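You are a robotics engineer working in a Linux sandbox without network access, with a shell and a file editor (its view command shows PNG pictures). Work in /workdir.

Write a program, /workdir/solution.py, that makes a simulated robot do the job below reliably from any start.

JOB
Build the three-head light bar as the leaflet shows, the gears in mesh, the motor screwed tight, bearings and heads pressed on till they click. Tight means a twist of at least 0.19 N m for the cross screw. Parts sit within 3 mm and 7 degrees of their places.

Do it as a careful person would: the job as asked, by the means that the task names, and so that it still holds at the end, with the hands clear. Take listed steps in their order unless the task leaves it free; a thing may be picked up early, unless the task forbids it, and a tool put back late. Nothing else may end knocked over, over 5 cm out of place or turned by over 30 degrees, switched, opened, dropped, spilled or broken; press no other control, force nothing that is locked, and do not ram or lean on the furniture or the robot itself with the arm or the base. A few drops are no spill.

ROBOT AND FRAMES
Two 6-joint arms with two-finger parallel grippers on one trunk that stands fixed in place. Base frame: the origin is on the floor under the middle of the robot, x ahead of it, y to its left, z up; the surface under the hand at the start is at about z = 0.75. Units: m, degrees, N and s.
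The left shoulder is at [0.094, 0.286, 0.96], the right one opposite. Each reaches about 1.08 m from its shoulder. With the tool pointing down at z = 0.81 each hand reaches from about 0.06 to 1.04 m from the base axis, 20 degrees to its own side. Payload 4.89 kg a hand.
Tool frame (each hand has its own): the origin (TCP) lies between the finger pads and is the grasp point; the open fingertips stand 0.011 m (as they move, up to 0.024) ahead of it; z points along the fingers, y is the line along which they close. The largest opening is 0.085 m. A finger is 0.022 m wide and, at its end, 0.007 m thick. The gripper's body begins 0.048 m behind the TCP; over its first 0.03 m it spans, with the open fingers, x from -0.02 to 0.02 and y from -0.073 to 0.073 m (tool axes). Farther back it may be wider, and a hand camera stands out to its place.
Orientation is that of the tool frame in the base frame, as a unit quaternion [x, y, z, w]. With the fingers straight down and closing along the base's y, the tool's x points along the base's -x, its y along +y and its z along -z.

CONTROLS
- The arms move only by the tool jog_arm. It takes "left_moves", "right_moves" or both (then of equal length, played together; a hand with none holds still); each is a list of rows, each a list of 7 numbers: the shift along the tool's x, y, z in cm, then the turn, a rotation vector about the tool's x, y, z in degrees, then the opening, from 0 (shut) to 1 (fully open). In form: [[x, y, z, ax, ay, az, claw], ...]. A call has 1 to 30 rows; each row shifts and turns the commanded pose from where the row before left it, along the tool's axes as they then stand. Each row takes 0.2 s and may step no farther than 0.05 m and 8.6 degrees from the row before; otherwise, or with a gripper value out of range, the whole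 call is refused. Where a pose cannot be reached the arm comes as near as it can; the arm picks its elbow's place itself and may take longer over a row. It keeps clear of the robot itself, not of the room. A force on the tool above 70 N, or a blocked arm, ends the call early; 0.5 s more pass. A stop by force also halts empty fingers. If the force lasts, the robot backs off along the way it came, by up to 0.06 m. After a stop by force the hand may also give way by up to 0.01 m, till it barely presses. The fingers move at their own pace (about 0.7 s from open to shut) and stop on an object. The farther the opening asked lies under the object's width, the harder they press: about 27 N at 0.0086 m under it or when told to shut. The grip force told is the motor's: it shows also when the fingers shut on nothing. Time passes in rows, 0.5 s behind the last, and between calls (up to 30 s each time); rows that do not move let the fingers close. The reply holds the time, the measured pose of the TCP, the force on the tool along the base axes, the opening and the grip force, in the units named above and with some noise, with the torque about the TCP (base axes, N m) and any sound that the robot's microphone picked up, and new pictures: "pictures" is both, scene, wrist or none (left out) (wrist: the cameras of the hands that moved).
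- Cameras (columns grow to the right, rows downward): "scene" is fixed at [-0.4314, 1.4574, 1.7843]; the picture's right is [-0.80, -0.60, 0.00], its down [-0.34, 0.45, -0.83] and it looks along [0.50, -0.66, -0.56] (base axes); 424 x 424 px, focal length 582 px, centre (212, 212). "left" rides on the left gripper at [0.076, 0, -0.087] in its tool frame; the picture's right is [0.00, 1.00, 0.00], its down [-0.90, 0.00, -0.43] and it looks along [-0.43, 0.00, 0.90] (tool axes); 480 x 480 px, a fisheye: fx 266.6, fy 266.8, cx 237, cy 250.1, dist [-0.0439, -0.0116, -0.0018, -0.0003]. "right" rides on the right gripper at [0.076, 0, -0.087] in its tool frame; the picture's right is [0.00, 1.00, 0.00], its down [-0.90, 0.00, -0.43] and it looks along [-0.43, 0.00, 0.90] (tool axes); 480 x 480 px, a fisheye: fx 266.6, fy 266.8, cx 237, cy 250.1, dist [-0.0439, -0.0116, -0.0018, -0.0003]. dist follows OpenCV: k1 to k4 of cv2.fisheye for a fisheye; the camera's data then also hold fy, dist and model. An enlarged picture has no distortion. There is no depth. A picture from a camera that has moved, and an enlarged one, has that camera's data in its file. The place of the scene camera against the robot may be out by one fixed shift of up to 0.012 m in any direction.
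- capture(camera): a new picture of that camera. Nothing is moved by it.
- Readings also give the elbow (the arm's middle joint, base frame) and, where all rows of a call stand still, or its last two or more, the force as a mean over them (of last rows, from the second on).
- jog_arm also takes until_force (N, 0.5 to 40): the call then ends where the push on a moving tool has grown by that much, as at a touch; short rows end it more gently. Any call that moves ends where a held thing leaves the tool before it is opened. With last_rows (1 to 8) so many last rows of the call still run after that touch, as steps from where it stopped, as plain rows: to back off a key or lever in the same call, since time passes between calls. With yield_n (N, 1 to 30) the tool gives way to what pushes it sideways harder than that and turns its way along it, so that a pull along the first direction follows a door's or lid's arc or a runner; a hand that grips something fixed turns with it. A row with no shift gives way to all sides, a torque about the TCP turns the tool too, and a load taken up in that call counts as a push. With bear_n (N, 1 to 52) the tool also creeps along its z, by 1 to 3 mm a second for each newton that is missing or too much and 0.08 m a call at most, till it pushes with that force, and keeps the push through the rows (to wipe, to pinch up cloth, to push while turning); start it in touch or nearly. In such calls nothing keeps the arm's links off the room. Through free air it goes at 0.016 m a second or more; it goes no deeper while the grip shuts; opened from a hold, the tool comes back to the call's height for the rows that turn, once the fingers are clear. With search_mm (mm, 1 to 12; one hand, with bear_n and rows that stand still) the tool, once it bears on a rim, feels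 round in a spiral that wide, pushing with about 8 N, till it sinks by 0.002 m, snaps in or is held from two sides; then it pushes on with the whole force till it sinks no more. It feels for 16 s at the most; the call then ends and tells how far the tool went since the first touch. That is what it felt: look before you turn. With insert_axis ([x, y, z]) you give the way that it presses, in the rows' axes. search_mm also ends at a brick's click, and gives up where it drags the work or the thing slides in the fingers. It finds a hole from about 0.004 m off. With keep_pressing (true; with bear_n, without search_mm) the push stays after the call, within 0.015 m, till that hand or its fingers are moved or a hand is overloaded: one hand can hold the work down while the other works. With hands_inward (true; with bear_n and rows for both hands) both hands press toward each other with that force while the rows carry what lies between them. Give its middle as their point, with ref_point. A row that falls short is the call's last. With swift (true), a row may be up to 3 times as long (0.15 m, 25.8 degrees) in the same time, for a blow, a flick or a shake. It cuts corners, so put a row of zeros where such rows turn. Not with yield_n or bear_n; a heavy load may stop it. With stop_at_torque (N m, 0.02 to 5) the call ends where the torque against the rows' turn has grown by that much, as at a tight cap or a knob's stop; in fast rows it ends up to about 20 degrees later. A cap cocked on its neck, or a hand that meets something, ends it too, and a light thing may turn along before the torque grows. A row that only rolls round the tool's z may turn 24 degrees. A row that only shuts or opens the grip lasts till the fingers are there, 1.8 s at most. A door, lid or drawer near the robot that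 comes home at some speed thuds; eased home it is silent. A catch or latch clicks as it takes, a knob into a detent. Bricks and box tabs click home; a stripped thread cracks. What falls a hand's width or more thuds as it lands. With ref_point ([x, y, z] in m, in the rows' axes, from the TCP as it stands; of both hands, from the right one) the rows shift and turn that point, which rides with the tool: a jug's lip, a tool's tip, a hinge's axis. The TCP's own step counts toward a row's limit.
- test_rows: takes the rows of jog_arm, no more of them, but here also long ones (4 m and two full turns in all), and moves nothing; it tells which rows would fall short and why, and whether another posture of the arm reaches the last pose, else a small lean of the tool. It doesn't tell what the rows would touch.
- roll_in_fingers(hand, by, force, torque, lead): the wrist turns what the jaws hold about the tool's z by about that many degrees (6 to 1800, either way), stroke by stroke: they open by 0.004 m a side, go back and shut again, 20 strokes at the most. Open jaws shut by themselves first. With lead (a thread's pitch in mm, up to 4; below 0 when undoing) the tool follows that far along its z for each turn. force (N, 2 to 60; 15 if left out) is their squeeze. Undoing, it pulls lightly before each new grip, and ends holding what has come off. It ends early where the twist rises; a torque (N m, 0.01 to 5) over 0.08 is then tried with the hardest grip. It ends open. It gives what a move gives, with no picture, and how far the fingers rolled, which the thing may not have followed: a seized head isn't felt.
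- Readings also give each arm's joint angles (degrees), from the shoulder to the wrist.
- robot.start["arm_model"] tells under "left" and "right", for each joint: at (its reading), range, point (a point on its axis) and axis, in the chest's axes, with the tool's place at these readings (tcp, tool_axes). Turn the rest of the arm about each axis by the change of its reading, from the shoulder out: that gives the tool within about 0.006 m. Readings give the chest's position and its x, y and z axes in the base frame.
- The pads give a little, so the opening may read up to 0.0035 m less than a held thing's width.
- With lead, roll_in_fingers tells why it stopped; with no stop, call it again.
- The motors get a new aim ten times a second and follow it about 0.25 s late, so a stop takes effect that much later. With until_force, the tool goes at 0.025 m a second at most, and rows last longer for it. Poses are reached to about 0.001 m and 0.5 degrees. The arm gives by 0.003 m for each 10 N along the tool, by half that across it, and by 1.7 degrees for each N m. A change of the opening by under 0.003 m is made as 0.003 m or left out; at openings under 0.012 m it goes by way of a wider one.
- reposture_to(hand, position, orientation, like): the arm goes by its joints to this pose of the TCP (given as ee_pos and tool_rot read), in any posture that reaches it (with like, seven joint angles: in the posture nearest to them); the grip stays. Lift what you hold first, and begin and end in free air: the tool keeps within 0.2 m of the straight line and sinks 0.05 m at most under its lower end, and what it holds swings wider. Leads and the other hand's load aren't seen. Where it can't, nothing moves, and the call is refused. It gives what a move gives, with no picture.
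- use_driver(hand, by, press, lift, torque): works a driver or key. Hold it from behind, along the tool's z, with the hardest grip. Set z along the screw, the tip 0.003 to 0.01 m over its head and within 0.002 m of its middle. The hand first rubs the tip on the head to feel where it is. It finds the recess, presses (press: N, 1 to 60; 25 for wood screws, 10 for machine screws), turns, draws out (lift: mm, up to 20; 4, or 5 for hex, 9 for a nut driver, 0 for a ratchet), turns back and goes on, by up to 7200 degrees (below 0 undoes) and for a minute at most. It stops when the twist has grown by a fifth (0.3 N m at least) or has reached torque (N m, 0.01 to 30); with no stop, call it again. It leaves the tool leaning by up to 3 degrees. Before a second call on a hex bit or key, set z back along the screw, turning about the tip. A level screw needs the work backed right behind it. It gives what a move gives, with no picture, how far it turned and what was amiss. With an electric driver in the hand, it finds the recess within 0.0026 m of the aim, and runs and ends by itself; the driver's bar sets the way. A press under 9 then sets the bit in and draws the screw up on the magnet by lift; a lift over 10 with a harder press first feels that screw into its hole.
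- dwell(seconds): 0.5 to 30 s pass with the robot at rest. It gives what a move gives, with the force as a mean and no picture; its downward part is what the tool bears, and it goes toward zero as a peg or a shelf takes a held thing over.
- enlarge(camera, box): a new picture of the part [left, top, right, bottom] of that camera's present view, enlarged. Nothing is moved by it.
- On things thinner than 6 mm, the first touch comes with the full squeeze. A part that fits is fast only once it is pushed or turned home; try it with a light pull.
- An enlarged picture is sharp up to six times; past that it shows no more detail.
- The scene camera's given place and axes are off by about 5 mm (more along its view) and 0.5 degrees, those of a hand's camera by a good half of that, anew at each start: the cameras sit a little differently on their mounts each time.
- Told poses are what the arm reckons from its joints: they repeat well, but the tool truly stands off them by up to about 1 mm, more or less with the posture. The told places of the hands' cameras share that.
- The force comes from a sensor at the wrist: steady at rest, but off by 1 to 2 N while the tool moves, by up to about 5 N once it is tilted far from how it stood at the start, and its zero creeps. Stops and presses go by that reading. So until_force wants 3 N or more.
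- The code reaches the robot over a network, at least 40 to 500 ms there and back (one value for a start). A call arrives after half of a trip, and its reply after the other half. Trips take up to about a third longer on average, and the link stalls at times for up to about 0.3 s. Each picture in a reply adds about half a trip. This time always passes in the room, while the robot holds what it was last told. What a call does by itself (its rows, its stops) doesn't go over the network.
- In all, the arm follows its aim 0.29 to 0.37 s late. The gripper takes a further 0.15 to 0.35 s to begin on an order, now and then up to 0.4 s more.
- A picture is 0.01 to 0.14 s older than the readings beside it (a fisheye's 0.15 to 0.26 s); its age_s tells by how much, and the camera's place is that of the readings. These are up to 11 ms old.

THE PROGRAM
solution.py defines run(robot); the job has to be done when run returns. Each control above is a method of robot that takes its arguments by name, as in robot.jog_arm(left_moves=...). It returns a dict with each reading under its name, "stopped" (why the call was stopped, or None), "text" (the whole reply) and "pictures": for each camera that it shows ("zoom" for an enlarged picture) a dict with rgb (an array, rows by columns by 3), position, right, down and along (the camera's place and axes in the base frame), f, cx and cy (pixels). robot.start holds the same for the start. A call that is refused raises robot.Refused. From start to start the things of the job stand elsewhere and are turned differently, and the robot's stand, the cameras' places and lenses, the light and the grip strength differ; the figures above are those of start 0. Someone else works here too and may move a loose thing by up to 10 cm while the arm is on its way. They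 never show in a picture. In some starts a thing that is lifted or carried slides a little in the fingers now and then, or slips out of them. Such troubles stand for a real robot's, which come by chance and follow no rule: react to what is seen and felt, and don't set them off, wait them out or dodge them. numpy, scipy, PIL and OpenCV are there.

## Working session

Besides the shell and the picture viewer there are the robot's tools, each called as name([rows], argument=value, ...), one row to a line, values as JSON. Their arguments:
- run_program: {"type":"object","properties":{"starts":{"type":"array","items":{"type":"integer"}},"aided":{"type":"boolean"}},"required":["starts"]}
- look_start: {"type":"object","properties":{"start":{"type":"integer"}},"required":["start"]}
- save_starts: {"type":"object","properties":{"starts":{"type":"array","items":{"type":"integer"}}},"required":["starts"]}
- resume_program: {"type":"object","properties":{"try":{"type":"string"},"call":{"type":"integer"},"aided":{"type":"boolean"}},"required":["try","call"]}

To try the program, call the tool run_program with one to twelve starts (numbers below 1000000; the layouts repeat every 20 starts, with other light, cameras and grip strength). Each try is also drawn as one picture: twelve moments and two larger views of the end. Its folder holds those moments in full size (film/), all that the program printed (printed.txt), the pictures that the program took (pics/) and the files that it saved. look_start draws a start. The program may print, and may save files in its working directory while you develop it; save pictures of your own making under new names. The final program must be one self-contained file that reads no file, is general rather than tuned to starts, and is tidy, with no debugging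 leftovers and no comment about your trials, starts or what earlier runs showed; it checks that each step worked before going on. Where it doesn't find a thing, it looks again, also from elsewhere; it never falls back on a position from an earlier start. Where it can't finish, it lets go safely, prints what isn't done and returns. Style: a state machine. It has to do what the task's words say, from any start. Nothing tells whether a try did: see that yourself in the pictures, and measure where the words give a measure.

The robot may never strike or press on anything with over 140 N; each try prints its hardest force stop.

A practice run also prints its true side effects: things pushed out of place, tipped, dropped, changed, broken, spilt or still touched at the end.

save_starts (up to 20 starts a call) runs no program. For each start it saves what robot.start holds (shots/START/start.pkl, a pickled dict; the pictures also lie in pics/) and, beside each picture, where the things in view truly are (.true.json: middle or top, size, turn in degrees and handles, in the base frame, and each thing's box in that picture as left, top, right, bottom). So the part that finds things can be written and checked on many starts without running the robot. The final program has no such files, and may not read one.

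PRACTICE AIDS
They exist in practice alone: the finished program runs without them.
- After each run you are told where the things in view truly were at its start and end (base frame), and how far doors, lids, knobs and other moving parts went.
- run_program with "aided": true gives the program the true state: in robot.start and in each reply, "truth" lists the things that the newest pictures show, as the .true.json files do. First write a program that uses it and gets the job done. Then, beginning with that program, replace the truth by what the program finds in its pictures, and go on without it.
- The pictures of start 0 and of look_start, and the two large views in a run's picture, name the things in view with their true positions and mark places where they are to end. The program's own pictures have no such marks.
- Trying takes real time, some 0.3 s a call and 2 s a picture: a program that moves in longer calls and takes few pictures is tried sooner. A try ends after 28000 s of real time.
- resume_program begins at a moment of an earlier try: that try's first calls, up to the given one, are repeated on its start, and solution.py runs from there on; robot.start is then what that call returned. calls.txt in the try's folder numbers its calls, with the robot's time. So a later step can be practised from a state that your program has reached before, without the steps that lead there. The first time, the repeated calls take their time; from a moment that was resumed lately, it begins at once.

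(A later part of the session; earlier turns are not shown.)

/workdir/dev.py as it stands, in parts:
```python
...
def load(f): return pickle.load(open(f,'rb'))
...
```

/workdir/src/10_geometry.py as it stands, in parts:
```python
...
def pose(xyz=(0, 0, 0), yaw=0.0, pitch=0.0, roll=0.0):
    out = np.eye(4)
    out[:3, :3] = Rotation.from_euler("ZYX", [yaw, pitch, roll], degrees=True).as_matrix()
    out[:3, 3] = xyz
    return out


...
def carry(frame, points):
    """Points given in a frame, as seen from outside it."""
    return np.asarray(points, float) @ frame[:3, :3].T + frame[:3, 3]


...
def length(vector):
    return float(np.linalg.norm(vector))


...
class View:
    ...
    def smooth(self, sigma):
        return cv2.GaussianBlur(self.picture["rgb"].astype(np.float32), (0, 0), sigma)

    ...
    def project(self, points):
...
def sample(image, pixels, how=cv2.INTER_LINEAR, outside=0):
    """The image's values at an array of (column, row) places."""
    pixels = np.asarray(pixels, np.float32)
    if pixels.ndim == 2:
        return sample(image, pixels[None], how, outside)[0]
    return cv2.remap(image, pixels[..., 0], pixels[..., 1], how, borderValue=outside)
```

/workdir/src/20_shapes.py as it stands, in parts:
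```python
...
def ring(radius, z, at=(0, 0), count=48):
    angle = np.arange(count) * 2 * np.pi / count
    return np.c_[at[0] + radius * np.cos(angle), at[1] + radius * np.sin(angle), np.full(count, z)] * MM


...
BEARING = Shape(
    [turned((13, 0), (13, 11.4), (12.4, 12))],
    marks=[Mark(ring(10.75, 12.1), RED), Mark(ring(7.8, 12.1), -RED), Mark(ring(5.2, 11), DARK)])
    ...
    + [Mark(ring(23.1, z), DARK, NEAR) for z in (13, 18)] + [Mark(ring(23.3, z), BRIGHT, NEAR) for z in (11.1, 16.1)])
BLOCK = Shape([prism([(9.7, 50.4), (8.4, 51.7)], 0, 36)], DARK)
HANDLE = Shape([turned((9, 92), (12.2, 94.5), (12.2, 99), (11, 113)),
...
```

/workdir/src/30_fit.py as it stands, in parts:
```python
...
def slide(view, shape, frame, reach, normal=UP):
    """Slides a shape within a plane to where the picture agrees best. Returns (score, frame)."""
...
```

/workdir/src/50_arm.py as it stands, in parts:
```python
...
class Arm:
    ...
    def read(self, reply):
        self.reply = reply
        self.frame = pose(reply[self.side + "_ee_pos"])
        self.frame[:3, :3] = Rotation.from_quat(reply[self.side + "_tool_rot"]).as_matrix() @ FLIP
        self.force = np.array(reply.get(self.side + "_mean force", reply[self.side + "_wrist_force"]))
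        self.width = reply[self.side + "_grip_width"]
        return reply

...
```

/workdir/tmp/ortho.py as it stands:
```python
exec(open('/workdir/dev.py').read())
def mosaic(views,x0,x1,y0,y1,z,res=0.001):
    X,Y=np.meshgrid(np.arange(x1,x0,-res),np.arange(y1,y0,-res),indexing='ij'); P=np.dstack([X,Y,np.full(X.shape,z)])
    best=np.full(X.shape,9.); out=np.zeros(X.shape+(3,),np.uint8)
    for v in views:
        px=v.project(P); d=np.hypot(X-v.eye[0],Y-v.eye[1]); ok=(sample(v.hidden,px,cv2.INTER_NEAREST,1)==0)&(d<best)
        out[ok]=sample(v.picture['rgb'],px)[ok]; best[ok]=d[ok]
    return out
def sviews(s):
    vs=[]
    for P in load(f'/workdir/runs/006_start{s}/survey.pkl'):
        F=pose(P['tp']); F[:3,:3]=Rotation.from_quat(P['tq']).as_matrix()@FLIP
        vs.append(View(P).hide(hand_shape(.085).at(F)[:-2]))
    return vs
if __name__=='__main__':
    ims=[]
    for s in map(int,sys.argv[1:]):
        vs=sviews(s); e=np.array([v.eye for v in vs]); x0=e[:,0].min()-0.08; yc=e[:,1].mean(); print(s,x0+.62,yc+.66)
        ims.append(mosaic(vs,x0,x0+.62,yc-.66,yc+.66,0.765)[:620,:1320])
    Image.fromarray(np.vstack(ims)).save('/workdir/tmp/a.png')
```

View /workdir/tmp/a.png

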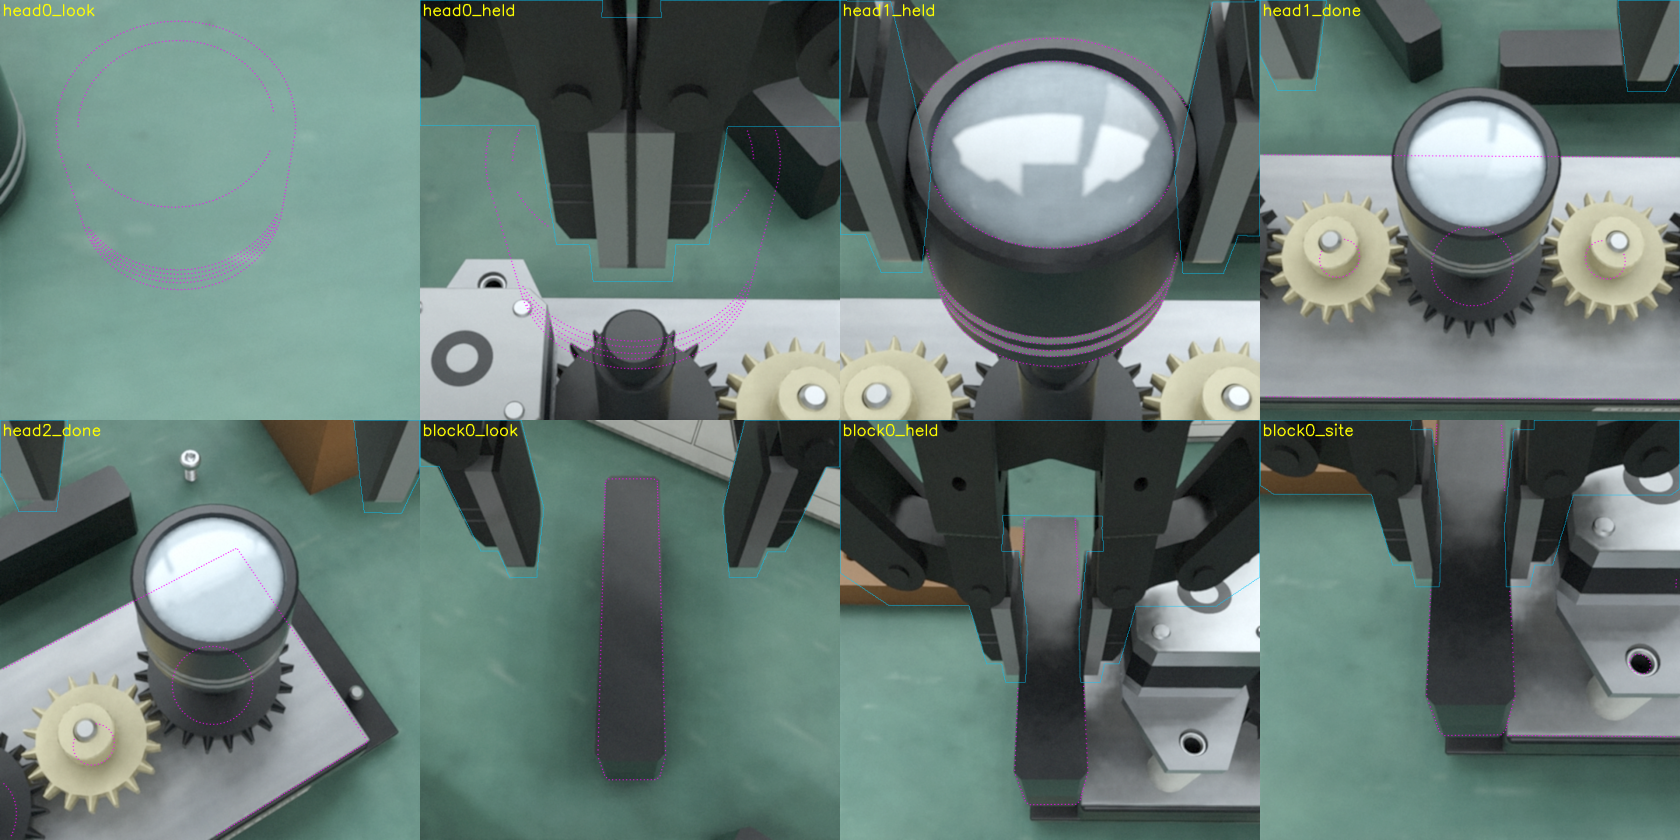

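```bash
cd /workdir
sed -i 's/BLOCK = Shape(\[prism(\[(9.7, 50.4), (8.4, 51.7)\], 0, 36)\], DARK)/BLOCK = Shape([prism([(10, 50.5), (8.5, 52)], 0, 36)], DARK)/' src/20_shapes.py
cat > tmp/t8.py <<'E'
exec(open('/workdir/tmp/ortho.py').read().split("if __name__")[0])
def feats(v):
    rgb=v.smooth(0.7)+4
    r,g,b=np.moveaxis(rgb,2,0)
    m=((g>1.22*r)&(g>1.03*b)&(g>45)&(v.hidden==0)).astype(np.float32)
    med=np.median(rgb[m>0],axis=0)
    lvl=(cv2.GaussianBlur(g*m,(0,0),25)+0.02*med[1])/(cv2.GaussianBlur(m,(0,0),25)+0.02)
    return np.dstack([np.log(g/lvl),np.log(r/g*med[1]/med[0]),np.log(b/g*med[1]/med[2])]).astype(np.float32),med
probe={'short bar chassis':[('plate',ring(30,33,(18,0))),('flange',ring(4,7,(175,0))),('brass',ring(6.3,45,(69.5,0)))],'geared spindle':[('spindle',ring(18,18))],'idler gear':[('idler',ring(15,8))],'motor sleeve':[('sleeve',ring(6,24))],'end block':[('block',ring(5,36))],'drive motor':[('motor',ring(14,45))],'ball bearing':[('red',ring(9.3,12))],'beam head':[('lens',ring(12,39))]}
out={}
for s in range(10):
    vs=sviews(s); T={}
    for f in glob.glob(f'shots/{s}/pics/*.true.json'):
        d=json.load(open(f))
        for t in d.get('things',[]): T[tuple(t['centre'])]=t
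    F=[feats(v) for v in vs]; print(s,F[0][1],F[1][1],F[9][1])
    for t in T.values():
        P=pose([*t['centre'][:2],t['foot_top_z'][0]],t['yaw'])
        k=np.argmin([length(v.eye-P[:3,3]) for v in vs])
        if t['name']=='ball bearing': P=slide(vs[k],BEARING,P,0.008)[1]
        for n,pts in probe.get(t['name'],[]): out.setdefault(n,[]).append(np.median(sample(F[k][0],vs[k].project(carry(P,pts))),0))
for n,a in out.items(): a=np.array(a); print(f'{n:8s}',len(a),'L',np.percentile(a[:,0],[0,10,50,90,100]).round(2),'a',np.percentile(a[:,1],[0,10,50,90,100]).round(2),'b',np.percentile(a[:,2],[0,10,50,90,100]).round(2))
E
python3 tmp/t8.py; python3 - <<'E'
import json,glob
S={}
for f in glob.glob('/workdir/shots/*/pics/*.true.json'):
    for t in json.load(open(f))['things']: S.setdefault(t['name'],set()).add((tuple(t['size']),tuple(t['foot_top_z'])))
for k,v in S.items(): print(k,list(v)[:4])
E
```

```text
0 [ 87.434 129.15  115.339] [ 92.908 134.754 118.764] [ 86.72  125.884 110.942]
1 [105.68  147.402 126.05 ] [111.771 153.109 130.425] [102.265 140.168 119.17 ]
2 [ 82.049 112.132  94.176] [110.41  151.601 132.036] [ 89.099 123.695 106.121]
3 [ 78.787 113.927  99.635] [ 88.78  131.047 117.534] [ 72.057 108.618  96.861]
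4 [ 73.075 104.496  93.047] [102.019 145.291 129.422] [ 83.274 120.319 106.362]
5 [ 85.054 119.565 103.267] [111.327 156.497 135.983] [ 81.989 117.631 100.672]
6 [ 89.894 125.441 111.023] [ 96.795 134.161 114.396] [ 76.429 108.061  90.825]
7 [107.192 150.203 132.306] [103.267 139.177 120.101] [ 74.285 102.071  86.504]
8 [ 97.395 134.268 115.251] [ 94.651 133.153 113.251] [ 99.077 140.127 120.443]
9 [ 91.784 127.86  109.52 ] [ 93.73 132.03 112.7 ] [ 93.517 132.293 113.762]
plate    10 L [0.32 0.35 0.4  0.47 0.48] a [0.34 0.34 0.35 0.37 0.38] b [0.14 0.14 0.15 0.15 0.16]
flange   10 L [-1.23 -1.06  0.13  0.26  0.27] a [0.33 0.34 0.34 0.37 0.37] b [0.13 0.14 0.15 0.16 0.16]
brass    10 L [-0.06 -0.03  0.05  0.21  0.28] a [0.38 0.4  0.48 0.53 0.54] b [-0.38 -0.29 -0.13  0.03  0.09]
spindle  30 L [-1.31 -1.19 -1.1  -0.98 -0.94] a [0.31 0.31 0.34 0.37 0.38] b [0.13 0.14 0.16 0.17 0.18]
idler    20 L [0.29 0.33 0.37 0.43 0.46] a [0.38 0.39 0.4  0.42 0.46] b [-0.12 -0.11 -0.1  -0.09 -0.08]
sleeve   20 L [-0.09 -0.05  0.13  0.3   0.34] a [0.18 0.26 0.32 0.36 0.37] b [0.02 0.04 0.07 0.1  0.1 ]
block    20 L [-0.88 -0.8  -0.69 -0.63 -0.57] a [0.31 0.32 0.35 0.37 0.38] b [0.12 0.14 0.15 0.17 0.18]
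motor    10 L [0.11 0.14 0.19 0.31 0.34] a [0.31 0.32 0.33 0.35 0.38] b [0.11 0.12 0.12 0.13 0.14]
red      30 L [-0.47 -0.42 -0.27 -0.11 -0.02] a [0.57 0.67 0.81 0.91 1.13] b [-0.    0.03  0.07  0.1   0.11]
lens     20 L [0.46 0.49 0.55 0.64 0.7 ] a [0.26 0.27 0.28 0.29 0.3 ] b [0.15 0.16 0.17 0.18 0.18]
short bar chassis [((0.368, 0.104, 0.067), (0.75, 0.817))]
geared spindle [((0.061, 0.061, 0.07), (0.75, 0.82)), ((0.061, 0.061, 0.07), (0.756, 0.826))]
idler gear [((0.05, 0.051, 0.02), (0.75, 0.77))]
motor sleeve [((0.016, 0.016, 0.027), (0.75, 0.777))]
end block [((0.02, 0.104, 0.036), (0.75, 0.786))]
drive motor [((0.042, 0.092, 0.045), (0.75, 0.795))]
ball bearing [((0.026, 0.026, 0.012), (0.75, 0.762))]
beam head [((0.046, 0.046, 0.04), (0.75, 0.79))]
```

```bash
cd /workdir && ls && wc -l src/*.py *.py
```

```text
dev.py
devlog.py
exp1.py
exp_common.py
lib0.py
mont.py
pics
runs
shots
show.sh
solution.py
src
start0
tmp
  143 src/10_geometry.py
  129 src/20_shapes.py
  165 src/30_fit.py
  123 src/50_arm.py
   30 dev.py
   21 devlog.py
   25 exp1.py
   66 exp_common.py
   82 lib0.py
   13 mont.py
  672 solution.py
 1469 total
```

```bash
cd /workdir && cat src/10_geometry.py src/20_shapes.py
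```

```text
"""Builds the three-head light bar in the order of the leaflet.

Frames: a pose is a 4x4 matrix. A part's frame has its origin in the middle of its foot and z up.
The "hand frame" is the tool frame turned half round its y axis, so that it lies along the base
axes when the fingers point straight down; the hand's camera then sits on its -x side.
"""
import itertools
from dataclasses import dataclass, field

import cv2
import numpy as np
from scipy import ndimage
from scipy.spatial.transform import Rotation

MM = 1e-3
BENCH_Z = 0.75
UP = np.array([0.0, 0.0, 1.0])


# ---------------------------------------------------------------------------------------------
# Geometry
# ---------------------------------------------------------------------------------------------

def pose(xyz=(0, 0, 0), yaw=0.0, pitch=0.0, roll=0.0):
    out = np.eye(4)
    out[:3, :3] = Rotation.from_euler("ZYX", [yaw, pitch, roll], degrees=True).as_matrix()
    out[:3, 3] = xyz
    return out


def inverse(frame):
    out = np.eye(4)
    out[:3, :3] = frame[:3, :3].T
    out[:3, 3] = -frame[:3, :3].T @ frame[:3, 3]
    return out


def carry(frame, points):
    """Points given in a frame, as seen from outside it."""
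    return np.asarray(points, float) @ frame[:3, :3].T + frame[:3, 3]


def shifted(frame, by):
    out = frame.copy()
    out[:3, 3] += by
    return out


def nudged(frame, step, pivot=(0, 0, 0)):
    """The frame turned by step[3:] (radians) about a point of its own and shifted by step[:3]."""
    out = np.eye(4)
    out[:3, :3] = Rotation.from_rotvec(step[3:]).as_matrix() @ frame[:3, :3]
    out[:3, 3] = carry(frame, pivot) + step[:3] - out[:3, :3] @ np.asarray(pivot, float)
    return out


def yaw_of(frame):
    """Heading in degrees, taken from the y axis so that a pitch leaves it unchanged."""
    return float(np.degrees(np.arctan2(-frame[0, 1], frame[1, 1])))


def tilt_of(frame):
    return float(np.degrees(np.arccos(np.clip(frame[2, 2], -1, 1))))


def wrap(angle, period=360.0):
    return (angle + period / 2) % period - period / 2


def length(vector):
    return float(np.linalg.norm(vector))


def unit(vectors):
    return vectors / (np.linalg.norm(vectors, axis=-1, keepdims=True) + 1e-12)


def apart(a, b):
    """Level distance between the origins of two frames."""
    return length(a[:2, 3] - b[:2, 3])


class View:
    """A picture with its camera. The camera's frame has x to the right, y down and z ahead."""

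    def __init__(self, picture, frame=None):
        self.picture = picture
        self.frame = self.told_frame(picture) if frame is None else frame
        self.focal = np.array([picture["f"], picture.get("fy", picture["f"])])
        self.centre = np.array([picture["cx"], picture["cy"]]) - 0.5
        self.dist = picture["dist"] if picture.get("model") == "fisheye" else None
        self.size = picture["rgb"].shape[0]
        self.hidden = np.zeros((self.size, self.size), np.uint8)

    @staticmethod
    def told_frame(picture):
        out = np.eye(4)
        axes = np.array([picture["right"], picture["down"], picture["along"]]).T
        out[:3, :3] = Rotation.from_matrix(axes).as_matrix()
        out[:3, 3] = picture["position"]
        return out

    @property
    def eye(self):
        return self.frame[:3, 3]

    def smooth(self, sigma):
        return cv2.GaussianBlur(self.picture["rgb"].astype(np.float32), (0, 0), sigma)

    def _bend(self, angle):
        return 1 + np.polyval([*self.dist[::-1], 0], angle ** 2)

    def project(self, points):
        local = (points - self.eye) @ self.frame[:3, :3]
        if self.dist is None:
            flat = local[..., :2] / np.maximum(local[..., 2:], 5 * MM)
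        else:
            off = np.linalg.norm(local[..., :2], axis=-1, keepdims=True) + 1e-12
            angle = np.minimum(np.arctan2(off, local[..., 2:]), 1.5)
            flat = local[..., :2] / off * angle * self._bend(angle)
        return flat * self.focal + self.centre

    def pixels_per_metre(self, point):
        return self.focal[0] / length(point - self.eye)

    def fill(self, mask, solids):
        """Paints convex solids, given by their corners, into a mask of the picture's size."""
        for corners in solids:
            hull = cv2.convexHull(np.clip(self.project(corners), -4000, 4000).astype(np.float32))
            cv2.fillConvexPoly(mask, np.round(hull * 16).astype(np.int32), 1, shift=4)
        return mask

    def hide(self, solids):
        self.fill(self.hidden, solids)
        return self


def sample(image, pixels, how=cv2.INTER_LINEAR, outside=0):
    """The image's values at an array of (column, row) places."""
    pixels = np.asarray(pixels, np.float32)
    if pixels.ndim == 2:
        return sample(image, pixels[None], how, outside)[0]
    return cv2.remap(image, pixels[..., 0], pixels[..., 1], how, borderValue=outside)


# ---------------------------------------------------------------------------------------------
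# What the things look like: unions of convex solids, with marks on their faces (sizes in mm)
# ---------------------------------------------------------------------------------------------

# How the colour inside an edge differs from the colour outside it.
ANY = np.zeros(3)
BRIGHT = np.array([0.6, 0.5, 0.6])
DARK = -BRIGHT
RED = np.array([0.7, -0.6, -0.6])
YELLOW = np.array([1.0, 0.0, -1.0])
BLUE = np.array([-0.5, -0.7, 1.0])
NEAR, FAR = 1, -1


def ring(radius, z, at=(0, 0), count=48):
    angle = np.arange(count) * 2 * np.pi / count
    return np.c_[at[0] + radius * np.cos(angle), at[1] + radius * np.sin(angle), np.full(count, z)] * MM


def turned(*profile, at=(0, 0)):
    """A convex body of revolution from (radius, z) pairs."""
    return np.vstack([ring(radius, z, at) for radius, z in profile])


def mirrored(quarter, z):
    """An anticlockwise outline from its corners in the first quadrant."""
    q = np.array(quarter, float)
    flat = np.vstack([q, q[::-1] * (-1, 1), -q, q[::-1] * (1, -1)])
    return np.c_[flat, np.full(len(flat), z)] * MM


def prism(quarter, low, high):
    return np.vstack([mirrored(quarter, low), mirrored(quarter, high)])


def box(xs, ys, zs):
    return np.array(list(itertools.product(xs, ys, zs)), float) * MM


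def teeth(count, root, tip, low, high):
    """Gear teeth, the first along x, with a ridge on top and below."""
    tooth = np.vstack([box([root - 0.3], (-1.75, 1.75), (low + 2, high - 2)),
                       box([tip], (-0.6, 0.6), (low + 2, high - 2)),
                       box((root - 0.3, tip), (-0.25, 0.25), (low, high))])
    return [carry(pose(yaw=360 * k / count), tooth) for k in range(count)]


@dataclass
class Mark:
    """An anticlockwise level loop, seen from above: all of it, or only its NEAR or FAR side."""
    loop: np.ndarray
    cue: np.ndarray
    side: int = 0


@dataclass
class Shape:
    solids: list
    outline: object = None                      # colour cue of the outline; None leaves it unused
    marks: list = field(default_factory=list)

    def __post_init__(self):
        self.corners = np.vstack(self.solids)
        self.height = self.corners[:, 2].max()
        self.radius = np.linalg.norm(self.corners[:, :2], axis=1).max()
        self.middle = np.array([0, 0, self.height / 2])
        self.reach = np.linalg.norm(self.corners - self.middle, axis=1).max()

    def at(self, frame):
        return [carry(frame, corners) for corners in self.solids]


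SEATS_X = (-85.0, 18.0, 121.0)
IDLERS_X = (-33.5, 69.5)
MOTOR_X = -129.0
POSTS = ((MOTOR_X, -37.0), (MOTOR_X, 37.0))
ENDS_X = (-173.6, 173.6)
PINS = tuple(itertools.product(ENDS_X, (-30.0, 30.0)))

CHASSIS = Shape(
    [prism([(183.7, 52.2)], 0, 7), prism([(162.6, 50)], 7, 33), prism([(162.6, 52)], 7, 30)]
    + [turned((16.3, 33), (16.3, 37), at=(x, 0)) for x in SEATS_X]
    + [turned((8, 33), (8, 45), at=(x, 0)) for x in IDLERS_X]
    + [turned((4, 45), (4, 67), at=(x, 0)) for x in IDLERS_X]
    + [turned((4.2, 33), (4.2, 63.4), at=at) for at in POSTS]
    + [turned((3, 7), (3, 21.5), at=at) for at in PINS],
    marks=[Mark(mirrored([(162.6, 50)], 33), BRIGHT)]
    + [Mark(ring(16.25, 36.2, (x, 0)), ANY) for x in SEATS_X]
    + [Mark(ring(7.7, 45, (x, 0)), YELLOW) for x in IDLERS_X]
    + [Mark(ring(2.75, 62.7, at), DARK) for at in POSTS])
BEARING = Shape(
    [turned((13, 0), (13, 11.4), (12.4, 12))],
    marks=[Mark(ring(10.75, 12.1), RED), Mark(ring(7.8, 12.1), -RED), Mark(ring(5.2, 11), DARK)])
SPINDLE = Shape(
    [turned((5, 0), (5, 10)), turned((25.5, 10), (25.5, 18)), turned((10.4, 18), (10.4, 59.3), (9.6, 60)),
     turned((7.9, 60), (7.9, 68.7), (6.5, 70))] + teeth(22, 25.5, 30.6, 10, 18), DARK)
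IDLER = Shape(
    [turned((20.5, 0), (20.5, 8)), turned((10.3, 8), (10.3, 19.4), (9.7, 20))] + teeth(18, 20.5, 25.6, 0, 8),
    YELLOW, [Mark(ring(4.3, 20), DARK)])
SLEEVE = Shape([turned((8.05, 0), (8.05, 26.1), (7.45, 26.7))], BRIGHT, [Mark(ring(4.55, 25.6), DARK)])
MOTOR = Shape(
    [prism([(21, 16), (16, 21)], 18.7, 45), prism([(21, 21.5), (9.1, 46.1)], 14.7, 18.7), turned((13, 0), (13, 14.7))],
    ANY, [Mark(ring(7.95, 45), DARK), Mark(ring(4.05, 45), BRIGHT)] + [Mark(ring(4.55, 18.7, (0, y)), ANY) for _, y in POSTS])
SCREW = Shape([turned((2.1, 0), (2.85, 1.2), (2.85, 14)), turned((5.35, 14), (5.35, 17.1), (4.4, 18.2))], ANY,
              [Mark(ring(4.4, 18.2), ANY), Mark(ring(2.9, 18.2), ANY), Mark(ring(5.35, 17.1), ANY, NEAR)])
HEAD = Shape(
    [turned((17, 0), (23, 6), (23, 38.8), (21.8, 40))], DARK,
    [Mark(ring(19.4, 40), BRIGHT, NEAR), Mark(ring(19.0, 37.7), BRIGHT, FAR)]
    + [Mark(ring(23.1, z), DARK, NEAR) for z in (13, 18)] + [Mark(ring(23.3, z), BRIGHT, NEAR) for z in (11.1, 16.1)])
BLOCK = Shape([prism([(10, 50.5), (8.5, 52)], 0, 36)], DARK)
HANDLE = Shape([turned((9, 92), (12.2, 94.5), (12.2, 99), (11, 113)),
                turned((11, 113), (15, 140), (15, 181.5), (11.2, 194.5), (9.5, 196))], BLUE)


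def finger_reach(opening):
    """How far the fingertips stand ahead of the TCP."""
    return np.sqrt(0.0572 ** 2 - (opening / 2 - 0.0057) ** 2) - 0.0331


def hand_shape(opening):
    half, tip = opening / 2 / MM, -finger_reach(opening) / MM
    finger = [box((-11, 11), (half, half + 7), (tip, tip + 37.5)),
              box((-7.5, 7.5), (half + 7, half + 13), (tip + 6.5, tip + 43)),
              np.vstack([box((-14, 14), (half + 4, half + 31), [tip + 43]), box((-18, 18), (12, 68), (70, 88))])]
    return Shape(finger + [solid * (1, -1, 1) for solid in finger]
                 + [box((-20, 20), (-40, 40), (48, 100)), turned((38, 100), (42, 190)),
                    box((30, 55), (-15, 15), (82, 130)), box((-97, -38), (-13, 13), (80, 130))])
```

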